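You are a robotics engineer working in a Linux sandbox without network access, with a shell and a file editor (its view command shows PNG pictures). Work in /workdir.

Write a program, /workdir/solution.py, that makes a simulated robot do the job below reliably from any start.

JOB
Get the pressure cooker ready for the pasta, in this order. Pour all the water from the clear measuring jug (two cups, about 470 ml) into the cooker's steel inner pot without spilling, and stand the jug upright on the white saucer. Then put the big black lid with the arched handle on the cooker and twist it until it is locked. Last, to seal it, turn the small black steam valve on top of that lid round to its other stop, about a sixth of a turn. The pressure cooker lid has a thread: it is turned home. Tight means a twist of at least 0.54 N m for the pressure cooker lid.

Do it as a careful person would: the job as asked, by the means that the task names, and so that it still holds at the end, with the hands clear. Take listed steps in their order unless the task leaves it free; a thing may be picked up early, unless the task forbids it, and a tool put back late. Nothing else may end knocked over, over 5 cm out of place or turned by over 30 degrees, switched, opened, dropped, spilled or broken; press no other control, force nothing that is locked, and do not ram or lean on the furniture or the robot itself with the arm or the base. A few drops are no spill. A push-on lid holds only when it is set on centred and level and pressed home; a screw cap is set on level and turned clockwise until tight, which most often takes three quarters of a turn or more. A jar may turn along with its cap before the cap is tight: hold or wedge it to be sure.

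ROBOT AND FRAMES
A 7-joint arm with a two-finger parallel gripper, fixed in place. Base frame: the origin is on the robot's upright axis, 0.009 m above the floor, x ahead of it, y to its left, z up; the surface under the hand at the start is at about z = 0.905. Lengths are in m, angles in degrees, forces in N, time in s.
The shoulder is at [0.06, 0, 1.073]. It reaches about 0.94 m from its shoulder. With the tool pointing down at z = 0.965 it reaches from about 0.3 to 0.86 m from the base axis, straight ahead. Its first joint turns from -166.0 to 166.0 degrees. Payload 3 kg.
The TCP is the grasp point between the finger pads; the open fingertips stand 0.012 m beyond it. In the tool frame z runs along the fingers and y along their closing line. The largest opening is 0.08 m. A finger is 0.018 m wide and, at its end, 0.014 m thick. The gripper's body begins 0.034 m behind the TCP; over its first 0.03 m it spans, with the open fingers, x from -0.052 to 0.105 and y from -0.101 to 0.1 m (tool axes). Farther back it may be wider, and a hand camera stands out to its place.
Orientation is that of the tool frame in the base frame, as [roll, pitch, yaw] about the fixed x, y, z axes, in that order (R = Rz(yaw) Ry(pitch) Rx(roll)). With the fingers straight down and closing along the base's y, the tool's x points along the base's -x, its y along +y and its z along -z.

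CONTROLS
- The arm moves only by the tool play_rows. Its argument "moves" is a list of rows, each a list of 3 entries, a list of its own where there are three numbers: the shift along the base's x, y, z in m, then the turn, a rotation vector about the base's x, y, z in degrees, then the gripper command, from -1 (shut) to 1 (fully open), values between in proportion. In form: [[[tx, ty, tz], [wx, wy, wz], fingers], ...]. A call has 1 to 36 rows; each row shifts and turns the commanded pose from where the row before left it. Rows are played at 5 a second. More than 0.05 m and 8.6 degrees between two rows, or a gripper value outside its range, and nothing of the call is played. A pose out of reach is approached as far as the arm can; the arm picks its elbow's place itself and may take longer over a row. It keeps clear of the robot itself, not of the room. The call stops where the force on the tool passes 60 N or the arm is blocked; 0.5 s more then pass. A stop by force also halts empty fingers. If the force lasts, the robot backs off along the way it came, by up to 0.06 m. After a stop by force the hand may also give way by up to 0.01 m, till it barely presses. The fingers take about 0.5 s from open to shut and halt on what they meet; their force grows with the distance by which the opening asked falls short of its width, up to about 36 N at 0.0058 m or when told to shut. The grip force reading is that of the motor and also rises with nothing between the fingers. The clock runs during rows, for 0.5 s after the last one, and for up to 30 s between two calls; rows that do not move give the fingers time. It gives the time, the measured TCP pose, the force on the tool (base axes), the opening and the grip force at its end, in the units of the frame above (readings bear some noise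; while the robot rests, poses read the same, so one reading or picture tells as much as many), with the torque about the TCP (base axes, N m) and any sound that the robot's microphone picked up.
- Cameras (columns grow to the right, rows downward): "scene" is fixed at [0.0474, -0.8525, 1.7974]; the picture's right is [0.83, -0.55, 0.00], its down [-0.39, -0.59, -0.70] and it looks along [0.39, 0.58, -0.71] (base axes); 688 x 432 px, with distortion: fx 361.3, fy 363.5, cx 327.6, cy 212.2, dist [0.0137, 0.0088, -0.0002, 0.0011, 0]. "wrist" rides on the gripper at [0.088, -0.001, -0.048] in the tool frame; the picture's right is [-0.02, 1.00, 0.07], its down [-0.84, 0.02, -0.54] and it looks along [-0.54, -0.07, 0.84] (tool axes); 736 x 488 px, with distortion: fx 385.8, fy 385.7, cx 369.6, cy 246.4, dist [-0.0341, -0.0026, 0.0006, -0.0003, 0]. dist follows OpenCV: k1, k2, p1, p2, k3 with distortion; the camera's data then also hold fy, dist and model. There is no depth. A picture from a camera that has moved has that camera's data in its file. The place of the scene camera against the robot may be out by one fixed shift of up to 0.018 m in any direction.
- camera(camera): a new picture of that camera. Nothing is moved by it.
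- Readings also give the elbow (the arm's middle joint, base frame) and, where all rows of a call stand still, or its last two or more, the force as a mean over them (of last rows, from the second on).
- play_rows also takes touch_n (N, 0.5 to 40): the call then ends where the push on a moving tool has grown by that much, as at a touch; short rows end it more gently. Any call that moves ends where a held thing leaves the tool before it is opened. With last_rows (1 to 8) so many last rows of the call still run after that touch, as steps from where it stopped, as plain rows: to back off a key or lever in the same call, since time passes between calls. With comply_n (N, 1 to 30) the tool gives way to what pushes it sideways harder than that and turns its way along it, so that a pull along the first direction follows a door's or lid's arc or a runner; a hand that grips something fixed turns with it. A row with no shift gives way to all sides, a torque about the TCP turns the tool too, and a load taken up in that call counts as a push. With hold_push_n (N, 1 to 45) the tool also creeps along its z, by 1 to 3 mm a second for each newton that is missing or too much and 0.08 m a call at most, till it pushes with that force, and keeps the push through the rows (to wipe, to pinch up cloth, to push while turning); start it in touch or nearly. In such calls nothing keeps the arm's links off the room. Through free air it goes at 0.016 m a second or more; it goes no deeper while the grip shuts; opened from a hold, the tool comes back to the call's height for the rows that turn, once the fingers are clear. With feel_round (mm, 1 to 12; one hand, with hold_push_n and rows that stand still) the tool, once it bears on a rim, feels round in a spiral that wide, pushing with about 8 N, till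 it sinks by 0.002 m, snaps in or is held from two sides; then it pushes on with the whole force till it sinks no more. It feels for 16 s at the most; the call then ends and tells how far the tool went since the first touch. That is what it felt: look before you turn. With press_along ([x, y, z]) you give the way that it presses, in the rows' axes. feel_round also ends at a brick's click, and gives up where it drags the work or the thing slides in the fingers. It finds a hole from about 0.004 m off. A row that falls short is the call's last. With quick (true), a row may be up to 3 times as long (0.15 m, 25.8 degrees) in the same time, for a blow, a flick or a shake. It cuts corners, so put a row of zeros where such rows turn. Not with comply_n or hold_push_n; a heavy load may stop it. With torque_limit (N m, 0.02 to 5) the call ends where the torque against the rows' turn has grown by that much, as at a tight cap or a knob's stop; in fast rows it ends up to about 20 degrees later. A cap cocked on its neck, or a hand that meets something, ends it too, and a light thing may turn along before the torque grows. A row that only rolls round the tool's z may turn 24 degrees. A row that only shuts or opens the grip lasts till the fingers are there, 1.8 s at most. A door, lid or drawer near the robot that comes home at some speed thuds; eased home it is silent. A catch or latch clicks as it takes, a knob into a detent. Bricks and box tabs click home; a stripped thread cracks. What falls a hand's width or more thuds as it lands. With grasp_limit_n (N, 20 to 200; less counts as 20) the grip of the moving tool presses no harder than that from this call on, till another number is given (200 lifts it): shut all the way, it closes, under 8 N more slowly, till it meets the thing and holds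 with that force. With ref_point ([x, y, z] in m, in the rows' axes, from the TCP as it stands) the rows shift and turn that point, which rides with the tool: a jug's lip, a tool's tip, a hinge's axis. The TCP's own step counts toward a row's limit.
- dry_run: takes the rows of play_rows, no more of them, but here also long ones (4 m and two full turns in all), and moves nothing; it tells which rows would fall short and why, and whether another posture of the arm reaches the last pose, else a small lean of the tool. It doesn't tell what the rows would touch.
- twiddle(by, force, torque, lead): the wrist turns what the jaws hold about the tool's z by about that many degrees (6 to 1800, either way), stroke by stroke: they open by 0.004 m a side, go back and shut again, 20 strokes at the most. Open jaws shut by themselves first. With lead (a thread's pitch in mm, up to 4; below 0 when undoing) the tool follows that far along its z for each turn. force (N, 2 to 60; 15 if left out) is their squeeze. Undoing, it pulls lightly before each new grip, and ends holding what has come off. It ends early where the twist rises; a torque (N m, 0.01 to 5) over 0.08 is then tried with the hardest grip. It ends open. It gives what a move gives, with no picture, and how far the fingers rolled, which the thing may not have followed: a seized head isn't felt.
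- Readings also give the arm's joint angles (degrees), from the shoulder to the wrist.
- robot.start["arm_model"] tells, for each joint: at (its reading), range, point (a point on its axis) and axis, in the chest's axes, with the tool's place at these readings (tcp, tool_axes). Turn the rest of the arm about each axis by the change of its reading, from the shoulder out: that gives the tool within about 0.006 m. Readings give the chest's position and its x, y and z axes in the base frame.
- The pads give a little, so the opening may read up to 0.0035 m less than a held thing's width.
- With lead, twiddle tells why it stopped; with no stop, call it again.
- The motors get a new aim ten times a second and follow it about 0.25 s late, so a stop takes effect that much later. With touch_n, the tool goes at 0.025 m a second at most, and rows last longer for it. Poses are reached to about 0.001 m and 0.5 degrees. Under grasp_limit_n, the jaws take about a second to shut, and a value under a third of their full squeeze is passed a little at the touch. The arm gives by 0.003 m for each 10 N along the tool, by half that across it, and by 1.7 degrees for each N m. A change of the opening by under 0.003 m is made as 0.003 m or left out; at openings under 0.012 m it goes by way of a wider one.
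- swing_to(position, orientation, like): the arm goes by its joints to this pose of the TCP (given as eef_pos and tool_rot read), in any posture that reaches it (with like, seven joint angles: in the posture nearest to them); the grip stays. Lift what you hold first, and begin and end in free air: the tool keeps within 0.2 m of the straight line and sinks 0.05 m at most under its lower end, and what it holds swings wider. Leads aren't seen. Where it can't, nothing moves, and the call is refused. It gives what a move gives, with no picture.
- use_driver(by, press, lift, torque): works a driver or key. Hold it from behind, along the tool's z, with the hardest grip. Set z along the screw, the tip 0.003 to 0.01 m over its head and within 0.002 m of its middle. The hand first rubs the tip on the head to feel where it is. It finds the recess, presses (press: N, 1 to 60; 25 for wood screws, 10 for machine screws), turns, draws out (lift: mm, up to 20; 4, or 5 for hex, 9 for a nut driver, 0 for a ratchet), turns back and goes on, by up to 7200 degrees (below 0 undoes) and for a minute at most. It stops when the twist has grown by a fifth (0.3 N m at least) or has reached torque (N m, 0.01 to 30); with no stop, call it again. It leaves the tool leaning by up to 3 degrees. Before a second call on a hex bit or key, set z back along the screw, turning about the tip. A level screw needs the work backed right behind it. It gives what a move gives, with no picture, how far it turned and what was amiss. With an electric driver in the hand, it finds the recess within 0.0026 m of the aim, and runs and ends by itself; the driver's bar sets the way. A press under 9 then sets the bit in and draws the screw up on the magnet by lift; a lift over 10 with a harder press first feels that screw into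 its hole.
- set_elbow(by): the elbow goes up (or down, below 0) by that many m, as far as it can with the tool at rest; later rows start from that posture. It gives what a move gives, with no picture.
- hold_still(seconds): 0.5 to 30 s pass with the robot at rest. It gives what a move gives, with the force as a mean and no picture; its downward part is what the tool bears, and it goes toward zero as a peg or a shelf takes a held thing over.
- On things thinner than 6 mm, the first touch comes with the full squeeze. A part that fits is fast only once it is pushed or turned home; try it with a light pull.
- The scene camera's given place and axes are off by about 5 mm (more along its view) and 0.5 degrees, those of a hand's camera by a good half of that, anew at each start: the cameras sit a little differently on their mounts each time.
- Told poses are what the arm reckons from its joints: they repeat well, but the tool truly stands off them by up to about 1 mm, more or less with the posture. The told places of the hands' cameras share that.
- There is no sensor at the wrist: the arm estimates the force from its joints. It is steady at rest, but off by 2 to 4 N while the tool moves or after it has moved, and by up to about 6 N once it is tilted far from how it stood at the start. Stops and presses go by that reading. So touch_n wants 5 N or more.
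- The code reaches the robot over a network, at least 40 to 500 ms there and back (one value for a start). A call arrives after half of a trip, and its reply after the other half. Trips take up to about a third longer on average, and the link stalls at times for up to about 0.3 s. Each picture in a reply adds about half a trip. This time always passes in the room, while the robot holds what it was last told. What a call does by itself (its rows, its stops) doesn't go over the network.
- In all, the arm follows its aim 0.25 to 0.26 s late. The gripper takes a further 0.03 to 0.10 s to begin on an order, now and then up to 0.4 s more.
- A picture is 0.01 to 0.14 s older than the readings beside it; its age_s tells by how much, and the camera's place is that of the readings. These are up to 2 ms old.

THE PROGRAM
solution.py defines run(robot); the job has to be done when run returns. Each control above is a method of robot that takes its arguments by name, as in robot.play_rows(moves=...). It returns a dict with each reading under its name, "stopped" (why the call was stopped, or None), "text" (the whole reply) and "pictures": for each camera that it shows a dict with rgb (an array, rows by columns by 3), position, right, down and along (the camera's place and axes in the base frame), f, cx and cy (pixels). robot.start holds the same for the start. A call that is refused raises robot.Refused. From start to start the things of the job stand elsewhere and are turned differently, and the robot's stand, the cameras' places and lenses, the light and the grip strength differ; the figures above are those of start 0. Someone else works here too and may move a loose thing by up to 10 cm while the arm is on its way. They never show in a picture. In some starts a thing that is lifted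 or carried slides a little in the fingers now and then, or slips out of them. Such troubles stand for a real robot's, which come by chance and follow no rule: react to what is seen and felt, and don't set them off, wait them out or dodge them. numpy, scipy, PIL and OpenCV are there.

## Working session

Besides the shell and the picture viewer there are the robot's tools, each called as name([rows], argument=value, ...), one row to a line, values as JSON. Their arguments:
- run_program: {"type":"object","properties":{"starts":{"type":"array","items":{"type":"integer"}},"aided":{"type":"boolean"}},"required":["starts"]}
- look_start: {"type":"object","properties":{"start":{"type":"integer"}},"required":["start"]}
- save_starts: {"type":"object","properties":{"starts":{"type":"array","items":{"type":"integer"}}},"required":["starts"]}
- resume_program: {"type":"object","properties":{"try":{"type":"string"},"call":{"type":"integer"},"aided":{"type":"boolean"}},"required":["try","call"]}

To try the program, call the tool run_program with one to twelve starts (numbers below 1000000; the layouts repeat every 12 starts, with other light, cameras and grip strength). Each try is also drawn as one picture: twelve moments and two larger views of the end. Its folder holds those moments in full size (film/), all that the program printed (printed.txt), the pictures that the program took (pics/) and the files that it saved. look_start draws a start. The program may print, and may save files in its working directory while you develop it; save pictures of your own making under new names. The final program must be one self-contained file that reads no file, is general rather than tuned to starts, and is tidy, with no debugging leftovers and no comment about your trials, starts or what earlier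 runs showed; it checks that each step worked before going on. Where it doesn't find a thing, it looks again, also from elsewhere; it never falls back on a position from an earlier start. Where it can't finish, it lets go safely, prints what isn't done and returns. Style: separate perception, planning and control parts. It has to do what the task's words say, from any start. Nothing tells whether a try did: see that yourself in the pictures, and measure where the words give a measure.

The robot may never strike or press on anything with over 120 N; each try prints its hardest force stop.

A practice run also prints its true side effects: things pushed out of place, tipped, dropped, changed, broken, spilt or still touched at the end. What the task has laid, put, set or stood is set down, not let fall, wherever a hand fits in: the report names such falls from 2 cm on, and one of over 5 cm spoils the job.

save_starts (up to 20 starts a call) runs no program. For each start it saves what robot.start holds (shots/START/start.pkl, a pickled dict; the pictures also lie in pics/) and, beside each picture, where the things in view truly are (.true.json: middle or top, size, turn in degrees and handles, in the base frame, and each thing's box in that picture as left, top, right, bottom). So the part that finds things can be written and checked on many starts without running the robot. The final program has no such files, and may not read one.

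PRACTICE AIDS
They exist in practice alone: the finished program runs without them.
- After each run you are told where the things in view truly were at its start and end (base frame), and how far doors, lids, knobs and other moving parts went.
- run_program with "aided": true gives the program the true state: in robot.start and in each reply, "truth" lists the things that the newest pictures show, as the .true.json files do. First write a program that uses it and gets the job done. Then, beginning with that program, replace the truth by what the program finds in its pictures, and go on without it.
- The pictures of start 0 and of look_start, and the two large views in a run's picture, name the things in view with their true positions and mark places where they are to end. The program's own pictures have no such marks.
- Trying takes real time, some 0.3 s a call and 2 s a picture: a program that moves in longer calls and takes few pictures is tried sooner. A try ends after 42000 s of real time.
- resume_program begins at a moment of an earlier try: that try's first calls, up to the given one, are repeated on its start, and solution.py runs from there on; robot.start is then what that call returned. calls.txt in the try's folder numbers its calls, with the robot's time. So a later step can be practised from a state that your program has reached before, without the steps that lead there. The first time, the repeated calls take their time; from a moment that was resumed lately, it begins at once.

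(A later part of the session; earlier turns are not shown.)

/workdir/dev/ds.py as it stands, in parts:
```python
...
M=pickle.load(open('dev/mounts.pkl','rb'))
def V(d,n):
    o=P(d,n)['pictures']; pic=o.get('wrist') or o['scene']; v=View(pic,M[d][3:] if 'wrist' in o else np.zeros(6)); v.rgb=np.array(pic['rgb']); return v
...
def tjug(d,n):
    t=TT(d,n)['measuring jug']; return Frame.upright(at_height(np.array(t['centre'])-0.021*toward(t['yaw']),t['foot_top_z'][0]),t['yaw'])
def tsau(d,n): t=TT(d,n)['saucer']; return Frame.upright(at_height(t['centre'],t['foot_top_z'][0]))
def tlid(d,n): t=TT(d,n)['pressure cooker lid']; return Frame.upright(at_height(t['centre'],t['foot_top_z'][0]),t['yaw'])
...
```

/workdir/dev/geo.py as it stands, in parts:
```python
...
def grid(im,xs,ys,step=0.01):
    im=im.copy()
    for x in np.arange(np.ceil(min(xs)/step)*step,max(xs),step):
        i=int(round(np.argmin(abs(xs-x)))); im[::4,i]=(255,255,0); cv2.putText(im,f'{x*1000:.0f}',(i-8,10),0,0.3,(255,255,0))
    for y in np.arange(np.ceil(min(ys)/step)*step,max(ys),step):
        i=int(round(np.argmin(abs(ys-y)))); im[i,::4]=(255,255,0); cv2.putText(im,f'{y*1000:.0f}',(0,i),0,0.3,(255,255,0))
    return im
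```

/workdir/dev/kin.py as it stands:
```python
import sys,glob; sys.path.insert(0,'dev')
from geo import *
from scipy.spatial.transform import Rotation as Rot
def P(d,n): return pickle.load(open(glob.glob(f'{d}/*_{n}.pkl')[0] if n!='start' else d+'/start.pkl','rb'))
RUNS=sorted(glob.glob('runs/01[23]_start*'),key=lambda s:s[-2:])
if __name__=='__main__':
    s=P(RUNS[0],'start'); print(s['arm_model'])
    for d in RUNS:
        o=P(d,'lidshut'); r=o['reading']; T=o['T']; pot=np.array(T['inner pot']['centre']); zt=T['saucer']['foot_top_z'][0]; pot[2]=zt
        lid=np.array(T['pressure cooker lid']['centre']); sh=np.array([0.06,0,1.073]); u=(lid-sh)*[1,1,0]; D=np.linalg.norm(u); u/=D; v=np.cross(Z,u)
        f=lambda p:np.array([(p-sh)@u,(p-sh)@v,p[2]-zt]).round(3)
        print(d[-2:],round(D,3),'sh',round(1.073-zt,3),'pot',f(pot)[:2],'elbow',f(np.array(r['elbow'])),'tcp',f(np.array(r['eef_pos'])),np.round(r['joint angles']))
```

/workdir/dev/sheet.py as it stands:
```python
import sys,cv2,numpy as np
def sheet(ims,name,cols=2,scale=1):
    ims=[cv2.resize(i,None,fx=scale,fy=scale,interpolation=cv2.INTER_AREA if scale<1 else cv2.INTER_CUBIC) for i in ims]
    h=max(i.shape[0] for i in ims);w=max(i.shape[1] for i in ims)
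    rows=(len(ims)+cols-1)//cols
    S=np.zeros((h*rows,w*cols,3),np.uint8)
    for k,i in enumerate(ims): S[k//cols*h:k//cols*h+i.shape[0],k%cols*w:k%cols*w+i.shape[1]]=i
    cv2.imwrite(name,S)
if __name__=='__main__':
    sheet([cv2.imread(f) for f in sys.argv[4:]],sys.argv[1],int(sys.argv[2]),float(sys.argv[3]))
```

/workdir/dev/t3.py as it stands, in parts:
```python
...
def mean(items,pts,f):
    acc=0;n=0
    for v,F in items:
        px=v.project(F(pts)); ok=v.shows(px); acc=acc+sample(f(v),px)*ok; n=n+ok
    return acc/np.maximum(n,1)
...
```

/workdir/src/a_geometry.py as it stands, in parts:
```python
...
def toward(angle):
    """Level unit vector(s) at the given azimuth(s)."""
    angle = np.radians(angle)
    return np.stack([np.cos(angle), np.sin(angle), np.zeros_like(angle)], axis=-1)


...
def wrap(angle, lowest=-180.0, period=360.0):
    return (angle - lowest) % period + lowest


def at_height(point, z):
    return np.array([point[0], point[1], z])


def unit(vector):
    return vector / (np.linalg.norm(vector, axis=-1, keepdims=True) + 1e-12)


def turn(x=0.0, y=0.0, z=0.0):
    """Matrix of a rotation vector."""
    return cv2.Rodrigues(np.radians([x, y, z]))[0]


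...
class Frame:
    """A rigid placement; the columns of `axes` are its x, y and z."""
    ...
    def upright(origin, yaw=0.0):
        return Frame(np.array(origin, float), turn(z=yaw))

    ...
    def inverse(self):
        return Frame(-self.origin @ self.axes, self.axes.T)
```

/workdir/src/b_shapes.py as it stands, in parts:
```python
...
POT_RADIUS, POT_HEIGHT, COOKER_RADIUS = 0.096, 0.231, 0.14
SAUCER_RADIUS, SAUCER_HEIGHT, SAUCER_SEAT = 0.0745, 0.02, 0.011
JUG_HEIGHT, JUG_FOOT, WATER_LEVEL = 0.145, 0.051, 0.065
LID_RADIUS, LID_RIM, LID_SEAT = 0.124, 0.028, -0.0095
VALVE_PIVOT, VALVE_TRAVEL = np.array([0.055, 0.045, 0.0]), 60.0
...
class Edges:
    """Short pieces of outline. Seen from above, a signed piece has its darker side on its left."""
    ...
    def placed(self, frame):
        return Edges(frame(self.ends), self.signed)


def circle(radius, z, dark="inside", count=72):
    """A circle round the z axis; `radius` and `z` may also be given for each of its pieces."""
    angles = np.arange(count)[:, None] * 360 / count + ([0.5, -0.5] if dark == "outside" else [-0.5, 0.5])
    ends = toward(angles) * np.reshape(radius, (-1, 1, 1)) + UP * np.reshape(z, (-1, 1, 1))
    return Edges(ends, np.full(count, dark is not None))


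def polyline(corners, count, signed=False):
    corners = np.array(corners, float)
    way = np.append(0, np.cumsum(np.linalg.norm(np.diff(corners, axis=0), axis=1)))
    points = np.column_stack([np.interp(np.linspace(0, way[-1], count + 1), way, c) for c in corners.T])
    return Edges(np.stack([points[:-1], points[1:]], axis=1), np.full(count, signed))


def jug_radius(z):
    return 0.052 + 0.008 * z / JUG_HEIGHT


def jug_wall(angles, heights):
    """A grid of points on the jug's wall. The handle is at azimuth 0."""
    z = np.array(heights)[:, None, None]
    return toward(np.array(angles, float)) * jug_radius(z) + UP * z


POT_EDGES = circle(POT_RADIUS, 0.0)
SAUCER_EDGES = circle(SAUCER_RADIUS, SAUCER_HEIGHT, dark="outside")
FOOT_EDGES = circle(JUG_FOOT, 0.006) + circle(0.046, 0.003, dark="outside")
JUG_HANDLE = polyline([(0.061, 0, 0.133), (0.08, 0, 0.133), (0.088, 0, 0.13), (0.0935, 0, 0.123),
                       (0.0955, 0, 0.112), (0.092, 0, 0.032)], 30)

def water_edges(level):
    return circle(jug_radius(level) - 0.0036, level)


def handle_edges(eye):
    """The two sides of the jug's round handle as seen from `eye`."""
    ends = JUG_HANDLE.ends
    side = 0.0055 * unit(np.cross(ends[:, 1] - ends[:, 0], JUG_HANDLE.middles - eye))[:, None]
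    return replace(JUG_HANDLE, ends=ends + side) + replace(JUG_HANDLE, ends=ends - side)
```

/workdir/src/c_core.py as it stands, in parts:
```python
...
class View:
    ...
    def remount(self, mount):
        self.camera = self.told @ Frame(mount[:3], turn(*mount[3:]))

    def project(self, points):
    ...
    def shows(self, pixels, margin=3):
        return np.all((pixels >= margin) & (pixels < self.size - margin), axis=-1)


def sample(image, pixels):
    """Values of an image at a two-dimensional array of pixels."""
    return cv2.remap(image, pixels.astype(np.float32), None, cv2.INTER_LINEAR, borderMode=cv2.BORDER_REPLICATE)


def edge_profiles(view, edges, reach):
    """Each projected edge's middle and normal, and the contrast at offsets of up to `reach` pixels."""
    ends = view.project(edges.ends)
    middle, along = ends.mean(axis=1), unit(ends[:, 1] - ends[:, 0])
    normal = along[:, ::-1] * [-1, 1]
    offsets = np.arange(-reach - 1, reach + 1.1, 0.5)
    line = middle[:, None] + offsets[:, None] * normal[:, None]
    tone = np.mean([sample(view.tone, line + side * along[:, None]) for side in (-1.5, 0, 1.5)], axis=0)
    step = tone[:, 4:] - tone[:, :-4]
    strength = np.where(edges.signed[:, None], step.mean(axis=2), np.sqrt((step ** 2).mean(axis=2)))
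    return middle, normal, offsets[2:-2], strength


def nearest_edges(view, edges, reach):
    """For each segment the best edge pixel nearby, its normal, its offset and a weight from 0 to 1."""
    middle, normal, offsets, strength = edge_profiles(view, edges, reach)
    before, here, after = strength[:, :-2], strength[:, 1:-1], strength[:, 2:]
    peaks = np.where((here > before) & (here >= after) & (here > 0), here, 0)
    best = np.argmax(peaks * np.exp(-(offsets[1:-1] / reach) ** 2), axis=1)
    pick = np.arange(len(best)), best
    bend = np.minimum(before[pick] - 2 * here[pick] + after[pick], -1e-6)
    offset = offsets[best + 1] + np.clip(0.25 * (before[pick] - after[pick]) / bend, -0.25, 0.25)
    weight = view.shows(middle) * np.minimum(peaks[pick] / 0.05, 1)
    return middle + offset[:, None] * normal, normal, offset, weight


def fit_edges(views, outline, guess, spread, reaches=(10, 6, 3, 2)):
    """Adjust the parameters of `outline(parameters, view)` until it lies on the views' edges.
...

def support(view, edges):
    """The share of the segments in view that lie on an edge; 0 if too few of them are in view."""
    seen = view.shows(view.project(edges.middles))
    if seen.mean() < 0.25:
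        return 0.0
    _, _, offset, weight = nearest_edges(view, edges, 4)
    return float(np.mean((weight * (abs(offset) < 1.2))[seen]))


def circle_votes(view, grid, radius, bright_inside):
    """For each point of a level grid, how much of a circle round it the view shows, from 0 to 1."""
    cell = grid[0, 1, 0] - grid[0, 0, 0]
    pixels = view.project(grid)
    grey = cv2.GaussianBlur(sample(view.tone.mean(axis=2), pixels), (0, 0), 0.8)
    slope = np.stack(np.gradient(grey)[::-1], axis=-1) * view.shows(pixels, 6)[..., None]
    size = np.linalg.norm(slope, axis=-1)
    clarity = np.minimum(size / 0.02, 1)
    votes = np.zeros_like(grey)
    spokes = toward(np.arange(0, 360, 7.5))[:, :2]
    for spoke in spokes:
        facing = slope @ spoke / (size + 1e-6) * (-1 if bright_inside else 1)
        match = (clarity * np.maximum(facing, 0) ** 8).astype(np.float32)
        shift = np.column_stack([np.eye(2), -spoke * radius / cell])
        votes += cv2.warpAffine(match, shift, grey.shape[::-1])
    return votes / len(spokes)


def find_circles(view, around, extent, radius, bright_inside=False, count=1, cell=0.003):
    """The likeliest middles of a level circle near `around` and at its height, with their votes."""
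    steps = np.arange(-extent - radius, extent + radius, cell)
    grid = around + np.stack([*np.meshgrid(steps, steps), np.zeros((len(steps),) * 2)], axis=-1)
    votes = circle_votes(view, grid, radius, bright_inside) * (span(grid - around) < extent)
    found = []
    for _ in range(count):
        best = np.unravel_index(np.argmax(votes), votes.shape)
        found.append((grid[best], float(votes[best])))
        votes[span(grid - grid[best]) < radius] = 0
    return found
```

View /workdir/pics/s.png

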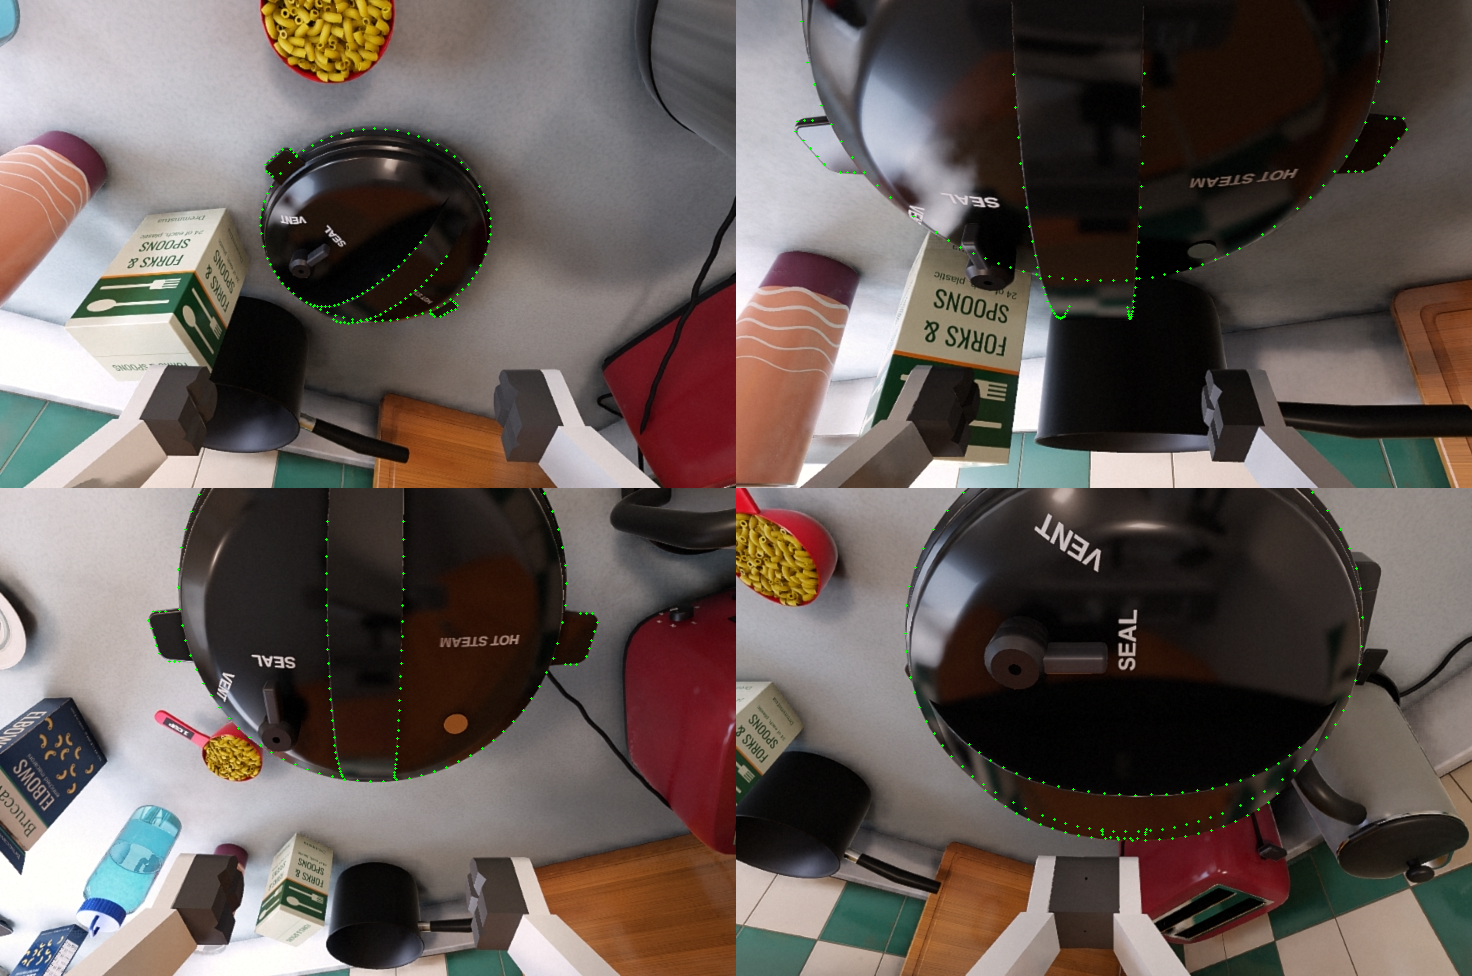

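```bash
cd /workdir && cat >> src/b_shapes.py <<'E'
def lid_fittings():
    """The lid's two tabs and the two upper edges of its handle, which runs along y."""
    x, y, z = 0.1403, 0.017, 0.0297
    tab = (polyline([(0.126, -y, z), (0.137, -y, z)], 3, True) + polyline([(x, -0.014, z), (x, 0.014, z)], 5, True)
           + polyline([(0.137, y, z), (0.126, y, z)], 3, True))
    arch = polyline([(0.0163, s, 0.1064 - 3.96 * s ** 2 - 208 * s ** 4) for s in np.linspace(-0.07, 0.07, 29)], 28)
    return tab + arch + (tab + arch).placed(Frame.upright(np.zeros(3), 180))


LID_FITTINGS = lid_fittings()
LID_PROFILE = np.array([(0.12, 0), (0.1232, 0.02), (0.1164, 0.036), (0.1065, 0.044), (0.0955, 0.052)])
HUB_EDGES = circle(0.0125, 0.075, dark=None, count=24) + circle(0.003, 0.079, count=12)
LEVER_EDGES = polyline([(-0.006, -0.015, 0.074), (-0.006, -0.035, 0.074),
                        (0.006, -0.035, 0.074), (0.006, -0.015, 0.074)], 26)


def lid_edges(lid, view):
    """The outline of the lid at the frame `lid`, as that view sees it."""
    eye = lid.inverse()(view.camera.origin)
    radii, heights = LID_PROFILE.T
    ahead = toward(np.arange(0.0, 360, 5)) @ eye
    outermost = np.argmax((radii - ahead[:, None]) / (eye[2] - heights), axis=1)
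    return (circle(radii[outermost], heights[outermost]) + LID_FITTINGS).placed(lid)


E
python3 - <<'E'
s=open('/workdir/src/b_shapes.py').read()
a=s.index('def handle_edges'); b=s.index('def lid_fittings')
s=s[:a]+'''def handle_edges(jug, view):
    """The two sides of the round handle of the jug at the frame `jug`, as that view sees them."""
    bar = JUG_HANDLE.placed(jug)
    side = 0.0055 * unit(np.cross(bar.ends[:, 1] - bar.ends[:, 0], bar.middles - view.camera.origin))[:, None]
    return replace(bar, ends=bar.ends + side) + replace(bar, ends=bar.ends - side)


'''+s[b:]
open('/workdir/src/b_shapes.py','w').write(s)
E
cat > src/d_finders.py <<'E'
@dataclass(frozen=True)
class Sighting:
    """Where a thing seems to be, and how well (0 to 1) the pictures bear that out."""
    frame: Frame
    score: float
    water: float = None


def mean_support(views, outline):
    return float(np.mean([support(view, outline(view)) for view in views]))


def best_of(sightings):
    return max(sightings, key=lambda sighting: sighting.score)


def fit_round(views, edges, origin, height_spread=0.001):
    """Refine the place of a round thing."""
    origin = fit_edges(views, lambda place, _: edges.placed(Frame.upright(place)), origin, [0.01, 0.01, height_spread])
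    frame = Frame.upright(origin)
    return Sighting(frame, mean_support(views, lambda _: edges.placed(frame)))


def find_pot(view, around, extent, height_spread=0.0002):
    """The middle of the inner pot's rim."""
    return best_of(fit_round([view], POT_EDGES, middle, height_spread)
                   for middle in find_circles(view, around, extent, POT_RADIUS))


def calibrate_on_pot(views, rim):
    """Fit the rim's middle together with the error of the hand camera's mount."""
    def outline(values, view):
        view.remount(values[3:])
        return POT_EDGES.placed(Frame.upright(values[:3]))

    values = fit_edges(views, outline, [*rim, *np.zeros(6)], [0.02] * 3 + [0.003] * 3 + [0.3] * 3, (14, 10, 6, 3, 2))
    score = min(support(view, outline(values, view)) for view in views)
    return Sighting(Frame.upright(values[:3]), score), values[3:]


def find_saucer(view, around, extent):
    middles = find_circles(view, around + UP * SAUCER_HEIGHT, extent, SAUCER_RADIUS, bright_inside=True, count=3)
    return best_of(fit_round([view], SAUCER_EDGES, at_height(middle, around[2]), 0.0002) for middle in middles)


def redness(view):
    """How much each pixel stands out as a thin red stroke."""
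    red = view.tone[..., 0] - view.tone[..., 1]
    return cv2.morphologyEx(red, cv2.MORPH_TOPHAT, np.ones((21, 21), np.uint8))


def print_contrast(view, red, jug):
    """How clearly (0 to 1) the rows of the jug's red scale show against the gaps between them."""
    angles = np.arange(-108, -46, 2)
    rows, gaps = (view.project(jug(jug_wall(angles, heights)))
                  for heights in ((0.087, 0.089, 0.091, 0.113, 0.115, 0.117), (0.076, 0.102, 0.128)))
    contrast = np.mean(sample(red, rows) * view.shows(rows)) - np.mean(sample(red, gaps))
    return float(np.tanh(max(contrast, 0) / 0.1))


def jug_base_edges(jug, water):
    """The clear wall doesn't show; the water's surface does, or the foot where there is no water."""
    return (FOOT_EDGES if water is None else water_edges(water)).placed(jug)


def fit_jug(views, jug, water):
    def outline(values, view):
        frame = Frame.upright(values[:3], values[3])
        return jug_base_edges(frame, water and values[4]) + handle_edges(frame, view)

    values = fit_edges(views, outline, [*jug.origin, jug.yaw, water or 0], [0.005, 0.005, 0.0003, 4, 0.01], (6, 4, 3, 2))
    frame, water = Frame.upright(values[:3], values[3]), water and values[4]
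    score = min(mean_support(views, lambda _: jug_base_edges(frame, water)),
                mean_support(views, lambda view: handle_edges(frame, view)))
    return Sighting(frame, score, water)


def orient_jug(views, origin, water):
    """Find which way the handle of a jug at about that place points."""
    values = fit_edges(views, lambda trial, _: jug_base_edges(Frame.upright(trial[:3]), water and trial[3]),
                       [*origin, water or 0], [0.01, 0.01, 0.0003, 0.01])
    reds = [redness(view) for view in views]

    def evidence(jug):
        return sum(support(view, handle_edges(jug, view), 2) + 0.5 * print_contrast(view, red, jug)
                   for view, red in zip(views, reds))

    jug = max((Frame.upright(values[:3], yaw) for yaw in np.arange(0, 360, 1.5)), key=evidence)
    return fit_jug(views, jug, water and values[3])


def find_jug(view, around, extent, water):
    level, radius = (0.006, JUG_FOOT) if water is None else (water, jug_radius(water) - 0.0036)
    middles = find_circles(view, around + UP * level, extent, radius, count=3)
    return best_of(orient_jug([view], at_height(middle, around[2]), water) for middle in middles)


def fit_lid(views, lid, height_spread):
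    values = fit_edges(views, lambda trial, view: lid_edges(Frame.upright(trial[:3], trial[3]), view),
                       [*lid.origin, lid.yaw], [0.01, 0.01, height_spread, 4])
    frame = Frame.upright(values[:3], values[3])
    return Sighting(frame, mean_support(views, lambda view: lid_edges(frame, view)))


def find_lid(view, around, extent, height_spread=0.0003):
    """The lid, with its yaw known but for half a turn."""
    def dome(place, _):
        edges = lid_edges(Frame.upright(place), view)
        return Edges(edges.ends[:72], edges.signed[:72])

    sightings = []
    for middle in find_circles(view, around + UP * LID_RIM, extent, LID_RADIUS, count=2, cell=0.005):
        origin = fit_edges([view], dome, at_height(middle, around[2]), [0.01, 0.01, height_spread], (16, 10, 6, 3))
        lid = max((Frame.upright(origin, yaw) for yaw in range(180)),
                  key=lambda frame: support(view, LID_FITTINGS.placed(frame), 2))
        sightings.append(fit_lid([view], lid, height_spread))
    return best_of(sightings)


def find_valve(view, lid):
    """The lid's frame with the valve on its proper side, and how far the valve's lever is turned."""
    def hub(frame):
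        return fit_round([view], HUB_EDGES, frame(VALVE_PIVOT), 0.0001)

    lid = max((Frame.upright(lid.origin, lid.yaw + flip) for flip in (0, 180)), key=lambda frame: hub(frame).score)
    pivot = hub(lid)
    angles = np.arange(-20, VALVE_TRAVEL + 20)
    scores = [support(view, LEVER_EDGES.placed(Frame.upright(pivot.frame.origin, lid.yaw + a)), 2) for a in angles]
    scores = np.convolve(scores, np.ones(5) / 5, "same")
    return Sighting(Frame.upright(pivot.frame.origin, lid.yaw), min(pivot.score, max(scores))), angles[np.argmax(scores)]


E
python3 - <<'E'
s=open('/workdir/src/c_core.py').read()
s=s.replace("def support(view, edges):","def support(view, edges, tolerance=1.2):").replace("abs(offset) < 1.2","abs(offset) < tolerance")
s=s.replace("found.append((grid[best], float(votes[best])))","found.append(grid[best])").replace(", with their votes.",".")
open('/workdir/src/c_core.py','w').write(s)
E
cat > dev/t6.py <<'E'
exec(open('dev/ds.py').read())
def e(s,F,per=360): return '%4.0f%4.0f%4.0f %.2f|'%(*((s.frame.origin-F.origin)[:2]*1000),wrap(s.frame.yaw-F.yaw,-per/2,per),s.score)
for d in RUNS:
    zt=M[d][2]-POT_HEIGHT; mid=np.array([0.45,-0.2,zt]); t=time.time()
    J=tjug(d,'jug2'); S=tsau(d,'jug2'); L=tlid(d,'lidpre')
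    print(d[-2:],'jug',*[e(find_jug(V(d,n),mid,0.6,WATER_LEVEL),J) for n in ('scene','survey0','jug0','jug1','jug2','jugpre')],end=' ')
    s=find_jug(V(d,'jug1'),mid,0.6,WATER_LEVEL); s=orient_jug([V(d,f'jug{k}') for k in range(3)],s.frame.origin,s.water); print(e(s,J),round(s.water,4),round(time.time()-t))
    print('   sau',*[e(find_saucer(V(d,n),mid,0.6),S) for n in ('scene','survey0','sauheld','saulow','placed2')])
    print('   lid',*[e(find_lid(V(d,n),mid,0.6),L,180) for n in ('scene','survey0','lid0','lid1','lidpre')])
E
time python3 dev/t6.py
```

```text
12 jug  -29 -24 -50 0.63|    1  -0  42 0.52|  501 176 -69 0.62|    0  -0  -0 0.84|   -0   0  -0 0.68|    0   0  -0 0.75|    0   0  -0 0.88| 0.0654 6
   sau  -10  -7   0 1.00|    1   0   0 0.94|    0   1   0 0.98|    0   0   0 1.00|    1  -0   0 1.00|
   lid   -4  -4  -1 0.93|    1  -2  -1 0.53|    0  -0  -1 0.80|   -0  -0  -0 0.79|   -0  -0  -1 0.60|
13 jug   -1   9  -1 0.80|    0  -1   0 0.73|   -1  -0  -1 0.91|   -1  -1  -1 0.74|  165-104-155 0.56|   61 254 -90 0.44|   -1  -1  -0 0.85| 0.0651 6
   sau   -2  14   0 1.00|    1   0   0 0.92|   -1   1   0 0.99|   -0   1   0 0.80|   -0  -1   0 1.00|
   lid    1   9  -1 0.88|   -0  -1   0 0.70|   -1  -1   0 0.84|   -2  -1   0 0.77|    0  -1   0 0.57|
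14 jug   -6  15   1 0.71|   -0  -0   0 0.95|   -0  -0  -1 0.93|   -0   0   0 0.68|   -0  -0   0 0.92|    0  -0   0 0.60|   -0   0   0 0.81| 0.0648 6
   sau   -6  13   0 0.90|   -1   2   0 0.75|   -1   1   0 0.99|   -1   1   0 0.83|   -1   1   0 0.97|
   lid   -3  23   1 0.89|   -1  -1   0 0.78|   -1   0   0 0.83|   -1  -1   0 0.82|    7  -9  40 0.34|
15 jug  604 -18-124 0.79|    1   7  -3 0.53|  -11  -4   2 0.50|    1   1   0 0.70|    3  19  -8 0.49|  256  46  34 0.37|    1   0   0 0.69| 0.0647 6
   sau   -8  21   0 1.00|    2   2   0 1.00|    2   1   0 1.00|    0  -0   0 0.83|    1   0   0 1.00|
   lid   -8  14  -1 0.75|    0  -0  -0 0.84|    0  -1  -0 0.85|    0  -1  -0 0.75|    1  -1  -0 0.55|
16 jug  -12  -8   5 0.82|    0  -1  -0 0.57|   -1  -1   0 0.97|   -0  -1   0 0.85|   -0  -1  -0 0.63|   -0  -1   0 0.67|   -1  -1   0 0.83| 0.0647 5
   sau   -9  -5   0 1.00|    1   1   0 1.00|   -0   1   0 1.00|    1   0   0 1.00|    1   1   0 1.00|
   lid   -3  -4  -0 0.87|    2  -1  -1 0.71|   -0   0  -0 0.84|   -1   0  -0 0.79|    5  -4  50 0.39|
17 jug   19 -20 -12 0.72|    1   1  -0 0.79|  262  31 160 0.44|    1  -0  -0 0.81|    0  -0   0 0.57|   -1  -0  -0 0.67|    0  -0  -0 0.70| 0.0653 5
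   sau   14   6   0 1.00|    1   2   0 1.00|    1  -0   0 1.00|    1   0   0 0.87|    1   0   0 1.00|
   lid   19   4  -0 0.97|    1   1  26 0.57|    1   1   0 0.84|    1   2   0 0.84|    6  -3 -89 0.43|
18 jug  213 -18-106 0.55|  336-288-119 0.48|   52 277-134 0.46|  220   1-148 0.42|  -77-529 100 0.59|   25 168 106 0.30|  223   1 -78 0.34| 0.0462 6
   sau    8   4   0 1.00|    1   1   0 1.00|   96 671   0 0.34|    1  -1   0 0.77|    1   2   0 1.00|
   lid   12   9   0 0.90|    2   2   0 0.70|    1   1   0 0.84|    0   1   0 0.83|    1   0   0 0.61|
19 jug  100-271  67 0.63|    1  -0  -1 0.84|  -10  -8   1 0.52|    0  -0  -0 0.82|  -66-513  15 0.79|  209  12  13 0.36|    0  -0  -1 0.79| 0.0648 6
   sau   10  -3   0 1.00|    1   1   0 1.00|   -0   1   0 1.00|   -0   1   0 0.88|    1  -0   0 1.00|
   lid    8  -3  -1 0.93|    3  -0   0 0.57|   -0  -0  -1 0.87|   -1  -0  -1 0.78|    1  -2  -1 0.69|
20 jug  474 193 -16 0.57|   -0  -2   1 0.77|  391-202 -52 0.54|   -0  -0   1 0.62| -256-205 -69 0.46| -251-192 -62 0.31|   -0  -0   1 0.58| 0.0653 5
   sau    5  -9   0 0.89|    0  -1   0 0.99|    0   1   0 0.96|   -0   0   0 0.95|    0  -1   0 0.99|
   lid   15 -13   0 0.87|   -1  -1   0 0.58|    0  -0   0 0.79|   -0  -0   1 0.82|   -1  -6  85 0.41|
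21 jug   -6   9   3 0.92|    1  -0  -0 0.70|   -0  -0   0 0.50|    0  -0  -0 0.73|   -0  -0  -0 0.85|    0   0   0 0.66|   -0  -0  -0 0.71| 0.065 6
   sau   -7  10   0 1.00|    1   1   0 1.00|   -0   1   0 1.00|   -0   1   0 0.97|    0   0   0 1.00|
   lid   -6  11   0 0.95|   -0   1   0 0.63|    0   1  -0 0.87|   -1   1   0 0.77|    0   0  -0 0.62|
22 jug   -1 -14  -1 0.82|   -0  -1  -0 0.98|   -0   1  -1 0.79|   -0   0  -0 0.76|    9-190 168 0.41|  274 167-170 0.38|   -0   1  -1 0.85| 0.0652 5
   sau    1 -10   0 1.00|    0  -1   0 1.00|    0   1   0 1.00|    0  -0   0 0.95|    0   0   0 1.00|
   lid   -5 -15  -1 0.69|   54 336  18 0.42|   -0  -1  -1 0.79|  -18  27   1 0.78|   -2  -4  50 0.45|
23 jug  480 305-150 0.58|    4   9   8 0.59|  200-150-105 0.37|    4   9   7 0.40|   10  19  11 0.45|   57 -60  44 0.26|    3   9   7 0.22| 0.0553 6
   sau    3   2   0 1.00|    1  -0   0 1.00|    0   0   0 1.00|    0   1   0 1.00|    0  -0   0 1.00|
   lid    5   2  -0 0.75|    0  -3  -1 0.66|   -0  -1   0 0.76|   -1  -1   0 0.81|   -0  -2   0 0.58|
real	1m42.475s
user	1m43.247s
sys	0m2.172s
```

```bash
cd /workdir && cat > dev/t7.py <<'E'
exec(open('dev/ds.py').read())
ims=[]
for d in RUNS:
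    if d[-2:] not in('18','23','20','15'): continue
    for n in ('scene','survey0','jug0','jug1','jug2'):
        v=V(d,n); J=tjug(d,'jug2'); c=J([0.015,0,0.08]); u=v.project(c); h=0.1*v.focal[0]/np.linalg.norm(c-v.camera.origin)
        x=cv2.getRectSubPix(v.rgb[...,::-1].copy(),(int(2*h),)*2,tuple(u)); x=cv2.resize(x,(290,290),interpolation=cv2.INTER_CUBIC).astype(float)
        ims.append(np.clip(128+(np.log(x+15)-np.log(np.median(x,axis=(0,1))+15))*450,0,255).astype(np.uint8))
sheet(ims,'pics/s.png',5,1)
E
python3 dev/t7.py
```

```text
(no output)
```

View /workdir/pics/s.png

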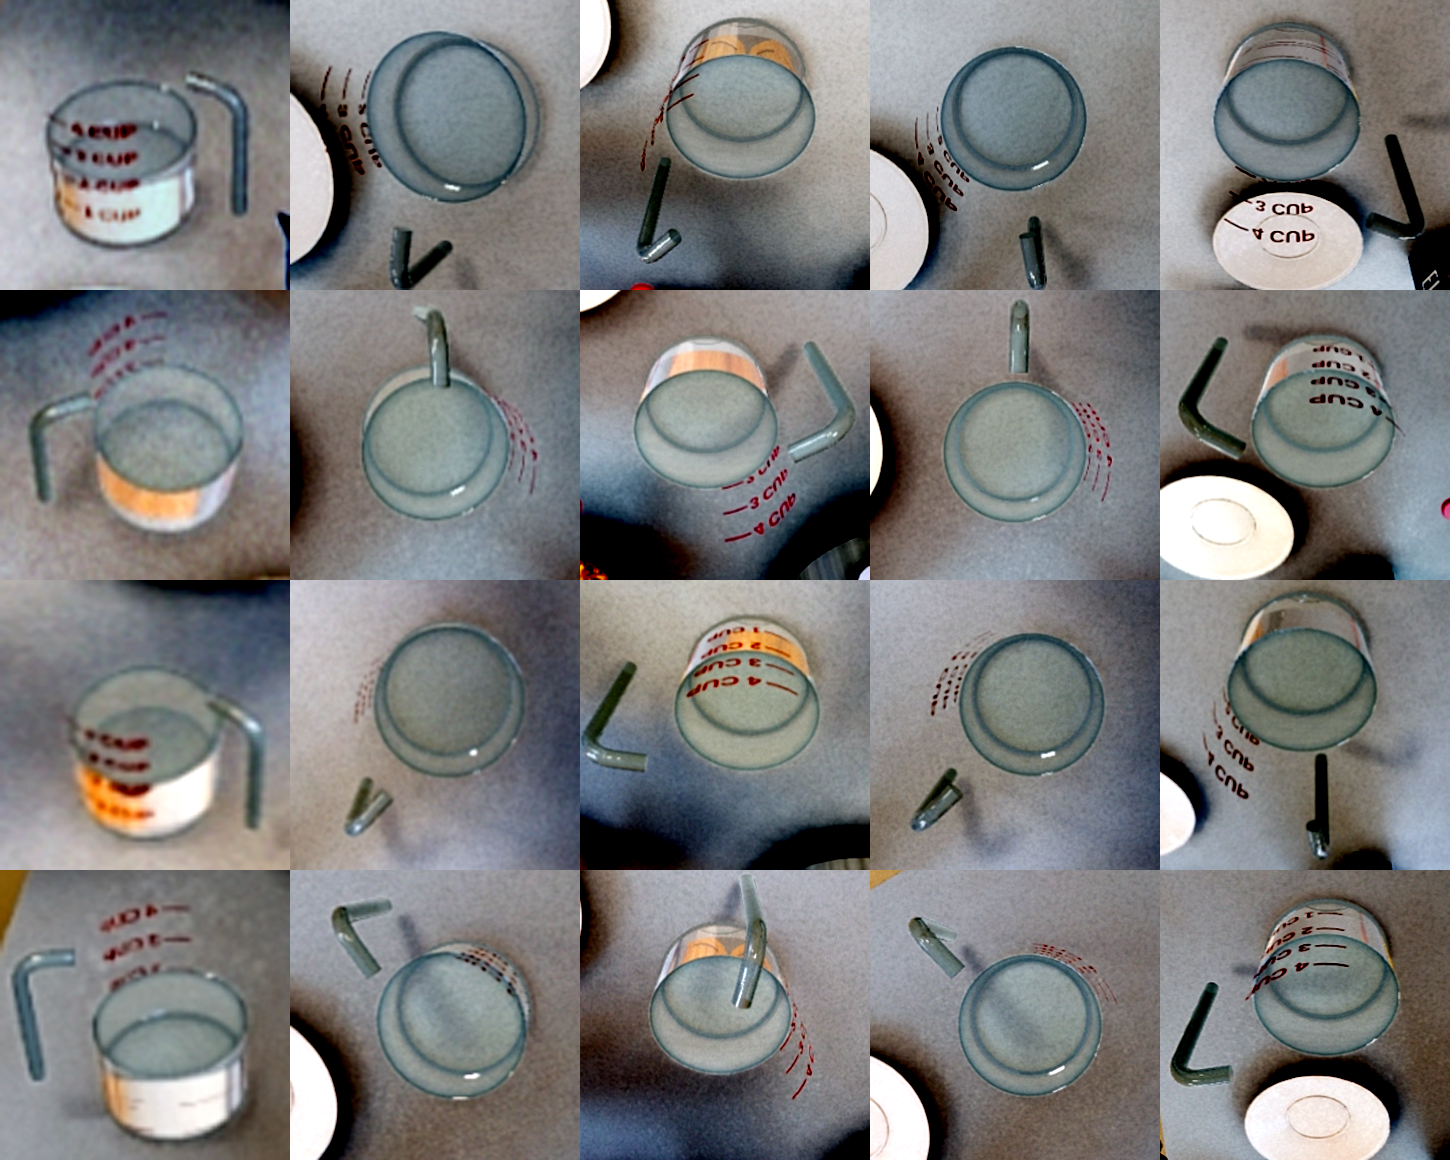

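```bash
cd /workdir && cat > dev/t8.py <<'E'
exec(open('dev/ds.py').read())
np.set_printoptions(precision=0,suppress=True)
def prof(v,E,offs):
    ends=v.project(E.ends); m=ends.mean(1); al=unit(ends[:,1]-ends[:,0]); n=al[:,::-1]*[-1,1]
    line=m[:,None]+np.array(offs)[:,None]*n[:,None]
    return np.mean([sample(v.tone,line+s*al[:,None]) for s in (-1.5,0,1.5)],axis=0)
W=np.array([[1/3,1/3,1/3],[1,0,0],[2,-1,0],[3,-2,0],[4,-3,0],[4,-4,0],[3,-2.5,0.5],[3,-1.5,-.5]])
for d in RUNS:
    vs=[V(d,n) for n in ('survey0','jug0','jug1','jug2')]
    J=tjug(d,'jug2'); s=fit_jug(vs,J,0.065); F=s.frame if np.linalg.norm(s.frame.origin-J.origin)<0.002 else J
    p=np.concatenate([prof(v,water_edges(0.065).placed(F),[-1.25,1.25,5,7.5]) for v in vs[::2]]); st=p[:,1]-p[:,0]; no=p[:,3]-p[:,2]
    h=np.concatenate([np.diff(prof(v,handle_edges(F,v),[-1.25,1.25]),axis=1)[:,0]*np.repeat([-1,1],30)[:,None] for v in vs])
    sd=1.48*np.median(abs(no@W.T),axis=0)
    print(d[-2:],'water',np.median(st,0)*1000,'noise',sd*1000,'snr10',np.percentile(st@W.T,25,axis=0)/sd*10,'handle',np.median(h,0)*1000,np.percentile(h@W.T,25,axis=0)/sd*10)
E
python3 dev/t8.py
```

```text
12 water [231. 213. 205.] noise [ 7.  5.  8. 10. 12. 10.  9.  9.] snr10 [232. 358. 292. 257. 225.  62. 258. 264.] handle [208. 204. 216.] [195. 258. 166. 123.  92. -19. 125. 123.]
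13 water [252. 213. 197.] noise [18. 17. 15. 13. 13. 10. 16. 12.] snr10 [ 98. 125. 173. 224. 261. 148. 182. 245.] handle [192. 167. 170.] [41. 47. 66. 75. 86. 26. 66. 78.]
14 water [314. 273. 261.] noise [16. 15. 15. 19. 23. 25. 18. 18.] snr10 [141. 180. 219. 192. 171.  60. 192. 199.] handle [285. 266. 263.] [137. 154. 165. 135. 113.  15. 135. 139.]
15 water [171. 137. 121.] noise [13. 13. 13. 13. 15. 13. 14. 13.] snr10 [ 81. 106. 140. 166. 178. 107. 149. 179.] handle [144. 123. 129.] [ 68.  80.  94. 104. 103.  34.  95. 109.]
16 water [235. 184. 176.] noise [12. 10. 11. 11. 14. 12. 11. 12.] snr10 [141. 196. 224. 261. 242. 135. 253. 252.] handle [197. 176. 177.] [ 79. 108. 119. 128. 117.  47. 126. 123.]
17 water [148. 114.  99.] noise [ 9.  9. 10. 15. 17. 18. 15. 13.] snr10 [106. 134. 152. 125. 122.  63. 116. 142.] handle [140. 116. 112.] [72. 78. 80. 59. 55. 17. 58. 65.]
18 water [89. 44. 42.] noise [14. 12. 12. 15. 20. 22. 15. 15.] snr10 [32. 60. 88. 99. 93. 60. 99. 96.] handle [88. 65. 73.] [26. 43. 66. 71. 65. 34. 74. 67.]
19 water [141.  91.  85.] noise [11. 11. 13. 16. 19. 19. 16. 16.] snr10 [ 73.  99. 120. 121. 120.  82. 120. 123.] handle [131. 109. 132.] [27. 23. 29. 31. 32. 20. 38. 28.]
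20 water [117.  82.  76.] noise [10. 11. 11. 13. 15. 17. 15. 13.] snr10 [ 58.  74.  99. 106. 114.  67.  91. 111.] handle [101.  91. 112.] [37. 34. 37. 32. 33.  8. 33. 33.]
21 water [216. 172. 165.] noise [10.  9.  9. 10. 11. 10. 11.  9.] snr10 [153. 200. 253. 272. 269. 138. 241. 284.] handle [181. 162. 170.] [79. 94. 96. 91. 83. 28. 85. 89.]
22 water [180. 143. 115.] noise [19. 17. 19. 21. 26. 20. 22. 20.] snr10 [ 51.  75.  85.  89.  83.  59.  84. 100.] handle [198. 179. 181.] [65. 75. 77. 72. 63. 23. 73. 78.]
23 water [112.  60.  52.] noise [12. 14. 17. 21. 24. 22. 21. 21.] snr10 [40. 66. 82. 88. 96. 77. 86. 90.] handle [91. 76. 81.] [14. 19. 22. 24. 28. 17. 26. 24.]
```

```bash
cd /workdir && sed -i "s/glob.glob(f'{d}\/\*_{n}.pkl')\[0\]/sorted(glob.glob(f'{d}\/??_{n}.pkl'))[0]/" dev/kin.py && python3 - <<'E'
s=open('/workdir/src/b_shapes.py').read()
a=s.index('@dataclass'); b=s.index('def jug_radius')
s=s[:a]+'''# How an edge shows: weights of the red, green and blue step from its left side to its right.
DARK = np.full(3, 1 / 3)
GLASS = np.array([1.5, -1.0, 0.0])
ANY = np.zeros(3)


@dataclass(frozen=True)
class Edges:
    """Short pieces of outline, each with its two ends and the colour step across it."""
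    ends: np.ndarray
    cues: np.ndarray

    @property
    def middles(self):
        return self.ends.mean(axis=1)

    def __add__(self, other):
        return Edges(np.concatenate([self.ends, other.ends]), np.concatenate([self.cues, other.cues]))

    def placed(self, frame):
        return Edges(frame(self.ends), self.cues)


def circle(radius, z, inside, count=72):
    """A circle round the z axis; `radius` and `z` may also be given for each of its pieces."""
    angles = np.arange(count)[:, None] * 360 / count + [-0.5, 0.5]
    ends = toward(angles) * np.reshape(radius, (-1, 1, 1)) + UP * np.reshape(z, (-1, 1, 1))
    return Edges(ends, np.tile(inside, (count, 1)))


def polyline(corners, count, left=ANY):
    corners = np.array(corners, float)
    way = np.append(0, np.cumsum(np.linalg.norm(np.diff(corners, axis=0), axis=1)))
    points = np.column_stack([np.interp(np.linspace(0, way[-1], count + 1), way, c) for c in corners.T])
    return Edges(np.stack([points[:-1], points[1:]], axis=1), np.tile(left, (count, 1)))


'''+s[b:]
s=s.replace('circle(POT_RADIUS, 0.0)','circle(POT_RADIUS, 0.0, DARK)').replace('SAUCER_HEIGHT, dark="outside")','SAUCER_HEIGHT, -DARK)').replace('circle(JUG_FOOT, 0.006) + circle(0.046, 0.003, dark="outside")','circle(JUG_FOOT, 0.006, GLASS) + circle(0.046, 0.003, -GLASS)').replace('- 0.0036, level)','- 0.0036, level, GLASS)')
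s=s.replace('(0.092, 0, 0.032)], 30)','(0.092, 0, 0.032)], 30, GLASS)').replace('replace(bar, ends=bar.ends + side) + replace(bar, ends=bar.ends - side)','Edges(bar.ends + side, -bar.cues) + Edges(bar.ends - side, bar.cues)')
s=s.replace(', 3, True)',', 3, DARK)').replace(', 5, True)',', 5, DARK)').replace('dark=None, count=24) + circle(0.003, 0.079, count=12)','ANY, 24) + circle(0.003, 0.079, DARK, 12)')
s=s.replace('''def lid_edges(lid, view):
    """The outline of the lid at the frame `lid`, as that view sees it."""''','''def dome_edges(lid, view):
    """The outline of the rounded body of the lid at the frame `lid`, as that view sees it."""''').replace("    return (circle(radii[outermost], heights[outermost]) + LID_FITTINGS).placed(lid)\n","""    return circle(radii[outermost], heights[outermost], DARK).placed(lid)


def lid_edges(lid, view):
    return dome_edges(lid, view) + LID_FITTINGS.placed(lid)
""")
open('/workdir/src/b_shapes.py','w').write(s)
s=open('/workdir/src/c_core.py').read()
a=s.index("    tone = np.mean([sample"); b=s.index("def nearest_edges")
s=s[:a]+'''    lines = [sample(view.tone, line + side * along[:, None]) for side in (-1.5, 0, 1.5)]
    tone = np.mean(lines, axis=0)

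    def contrast(step):
        return np.where(edges.cues.any(axis=1)[:, None], np.einsum("ijk,ik->ij", step, edges.cues),
                        np.sqrt((step ** 2).mean(axis=2)))

    askew = abs(contrast(lines[2] - lines[0]))[:, 2:-2]
    return middle, normal, offsets[2:-2], contrast(tone[:, 4:] - tone[:, :-4]), askew


'''+s[b:]
s=s.replace("offsets, strength = edge_profiles","offsets, strength, askew = edge_profiles").replace("& (here > 0), here, 0)","& (here > 2 * askew[:, 1:-1]), here, 0)")
s=s.replace("radius, bright_inside):","radius, inside):").replace("view.tone.mean(axis=2), pixels","view.tone @ inside, pixels").replace(" * (-1 if bright_inside else 1)","").replace("radius, bright_inside=False, count","radius, inside, count").replace("radius, bright_inside)","radius, inside)")
open('/workdir/src/c_core.py','w').write(s)
s=open('/workdir/src/d_finders.py').read()
s=s.replace("extent, POT_RADIUS)","extent, POT_RADIUS, DARK)").replace("bright_inside=True","-DARK").replace("extent, radius, count=3","extent, radius, GLASS, count=3").replace("LID_RADIUS, count=2","LID_RADIUS, DARK, count=2")
s=s.replace('''    def dome(place, _):
        edges = lid_edges(Frame.upright(place), view)
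        return Edges(edges.ends[:72], edges.signed[:72])

''','').replace("fit_edges([view], dome, at_height(middle, around[2]), [0.01, 0.01, height_spread], (16, 10, 6, 3))","fit_edges([view], lambda place, _: dome_edges(Frame.upright(place), view),\n                           at_height(middle, around[2]), [0.01, 0.01, height_spread], (16, 10, 6, 3))")
open('/workdir/src/d_finders.py','w').write(s)
E
time python3 dev/t6.py | cut -c1-150
```

```text
12 jug  -13  -7  -0 0.62|    1  -0  -0 0.46|   -0   0  -1 0.93|    0  -0  -0 0.74|    0   0   0 0.55|    0   0  -0 0.69|    0   0  -0 0.75| 0.0655 6
   sau  -10  -7   0 1.00|    1   0   0 0.94|    0   1   0 0.97|    0   0   0 1.00|    1  -0   0 1.00|
   lid   -5  -4  -0 0.80|    1  -2  -1 0.43|   -0  -0  -0 0.71|   -0  -0  -0 0.66|   -0  -1  -1 0.52|
13 jug   -1  10  -1 0.67|    0  -1  -0 0.59|   -1  -0  -1 0.85|   -1  -1  -0 0.64|   -1  -1  -0 0.90|   -0  -0  -0 0.36|   -1  -1  -0 0.76| 0.0651 6
   sau   -2  14   0 1.00|    1   1   0 0.90|   -1   1   0 0.95|   -0   1   0 0.80|   -0  -2   0 0.96|
   lid    1   9  -1 0.79|   -1  -1   0 0.61|   -1  -1   0 0.76|   -2  -1   0 0.70|    1  -2 -80 0.28|
14 jug   -6  15   1 0.73|    0  -0   0 0.90|   -0   0  -0 0.92|    0   0   0 0.57|   -0  -0   1 0.78|    0  -0   0 0.51|   -0   0   0 0.74| 0.0648 5
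   sau   -6  13   0 0.89|   -1   2   0 0.71|   -1   1   0 0.93|   -1   1   0 0.81|   -1   1   0 0.96|
   lid   -3  23   1 0.79|   -1  -1   0 0.64|   -1   0   0 0.74|   -1  -1   0 0.71|    5  -6 -83 0.28|
15 jug   -8  18   1 0.90|    1   1  -0 0.72|    1   0   0 0.80|    1   1  -0 0.54|    1  -0  -1 0.45|    1   0  -0 0.60|    1   0   0 0.65| 0.0648 6
   sau   -8  21   0 1.00|    2   2   0 1.00|    2   1   0 0.99|    0  -0   0 0.83|    1   0   0 1.00|
   lid   -8  14  -0 0.68|    0  -0  -0 0.71|    0  -1  -0 0.78|    0  -1  -0 0.71|    2  -4  83 0.26|
16 jug  -11  -8   5 0.94|    0  -1  -0 0.48|   -1  -1   0 0.90|   -0  -1   0 0.80|   -0  -1  -0 0.57|   -1  -1   0 0.50|   -1  -1   0 0.77| 0.0648 6
   sau   -9  -5   0 1.00|    1   1   0 1.00|   -0   1   0 0.99|    1   0   0 1.00|    1   1   0 1.00|
   lid   -3  -4   0 0.76|    2  -0  -1 0.65|   -0   0  -0 0.74|   -1   0  -0 0.71|    4  -3  89 0.22|
17 jug   15   4  -2 0.83|    1   1   0 0.73|    0   0  -0 0.33|    1  -0  -0 0.64|    0  -0   1 0.55|   -0  -0  -0 0.66|    0   0   0 0.65| 0.0655 5
   sau   14   6   0 1.00|    1   2   0 1.00|    1  -0   0 0.99|    1   0   0 0.82|    1   0   0 0.97|
   lid   19   4  -1 0.85|    1   1  25 0.42|    1   1   0 0.73|    0   2   0 0.75|    6  -3 -90 0.33|
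18 jug    7   3  -2 0.72|    1   0   0 0.51|    1   0  -1 0.68|    1   0   0 0.67|    1   0   1 0.48|   -0   0  -0 0.21|    1   0   0 0.57| 0.065 5
   sau    8   4   0 1.00|    1   1   0 1.00|  118 489   0 0.25|    1  -1   0 0.71|    1   2   0 1.00|
   lid   12   9   1 0.81|    2   2   0 0.55|    1   1   0 0.79|   -0   1   0 0.69|    1   0   0 0.53|
19 jug    9  -7   3 0.85|    1  -0  -1 0.80|    0   0  -1 0.19|    0  -0  -1 0.72|    0  -1  -1 0.86|    1  -0  -1 0.40|    0  -0  -1 0.58| 0.065 5
   sau   10  -3   0 1.00|    1   1   0 1.00|   -0   1   0 0.97|   -0   1   0 0.88|    1  -0   0 1.00|
   lid    8  -3  -0 0.83|    4  -1  32 0.39|   -0  -0  -1 0.80|   -1  -0  -1 0.71|    1  -2  -1 0.61|
20 jug  130-486  35 0.29|   -0  -1   1 0.55|   -0  -0   1 0.54|   -0  -0   1 0.52|   -0  -0  -0 0.49|   -0  -0   0 0.53|   -0  -0   1 0.54| 0.0655 5
   sau    5  -9   0 0.92|    0  -1   0 0.99|    0   1   0 0.92|   -0   0   0 0.93|    0  -1   0 0.99|
   lid   15 -13  -0 0.77|   -1  -0   1 0.43|    0  -0   0 0.70|   -0  -0   1 0.71|   -1  -7  85 0.31|
21 jug   -6   7   4 0.95|    1  -0  -0 0.59|   -0  -0   1 0.40|    0  -0  -0 0.60|   -0  -0  -0 0.87|    0   0   0 0.42|   -0  -0   0 0.61| 0.065 5
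   sau   -7  10   0 1.00|    1   1   0 1.00|   -0   1   0 0.99|   -0   1   0 0.91|    0   0   0 1.00|
   lid   -6  11  -0 0.85|   -0   1   1 0.50|    0   1   0 0.79|   -1   1   0 0.74|    0   0  -0 0.56|
22 jug    1 -12  -1 0.65|   -0  -1  -0 0.77|   -0   1  -1 0.96|   -0   0  -0 0.68|   -0   1  -0 0.64|   -0   1  -0 0.41|   -0   1  -0 0.80| 0.0654 5
   sau    1 -10   0 1.00|    0  -1   0 1.00|    0   1   0 0.96|    0  -0   0 0.90|    0   0   0 0.99|
   lid   -5 -15  -1 0.62|   54 335 -75 0.24|   -0  -1  -0 0.65|   -1  -0  -0 0.65|   -0  -6  88 0.30|
23 jug   -1  -2  -7 0.74|    0  -1  -0 0.48|    0  -0  -0 0.28|   -0  -1  -0 0.43|   -1  -0   0 0.53|   -0   1  -0 0.47|   -0  -0  -0 0.52| 0.065 6
   sau    3   2   0 1.00|    1  -0   0 1.00|    0   0   0 1.00|    0   1   0 1.00|    0  -0   0 1.00|
   lid    5   2  -1 0.66|    0  -3  -0 0.55|   -0  -1   0 0.65|   -1  -1   0 0.71|   -1  -2   0 0.49|
real	1m39.296s
user	1m39.766s
sys	0m2.348s
```

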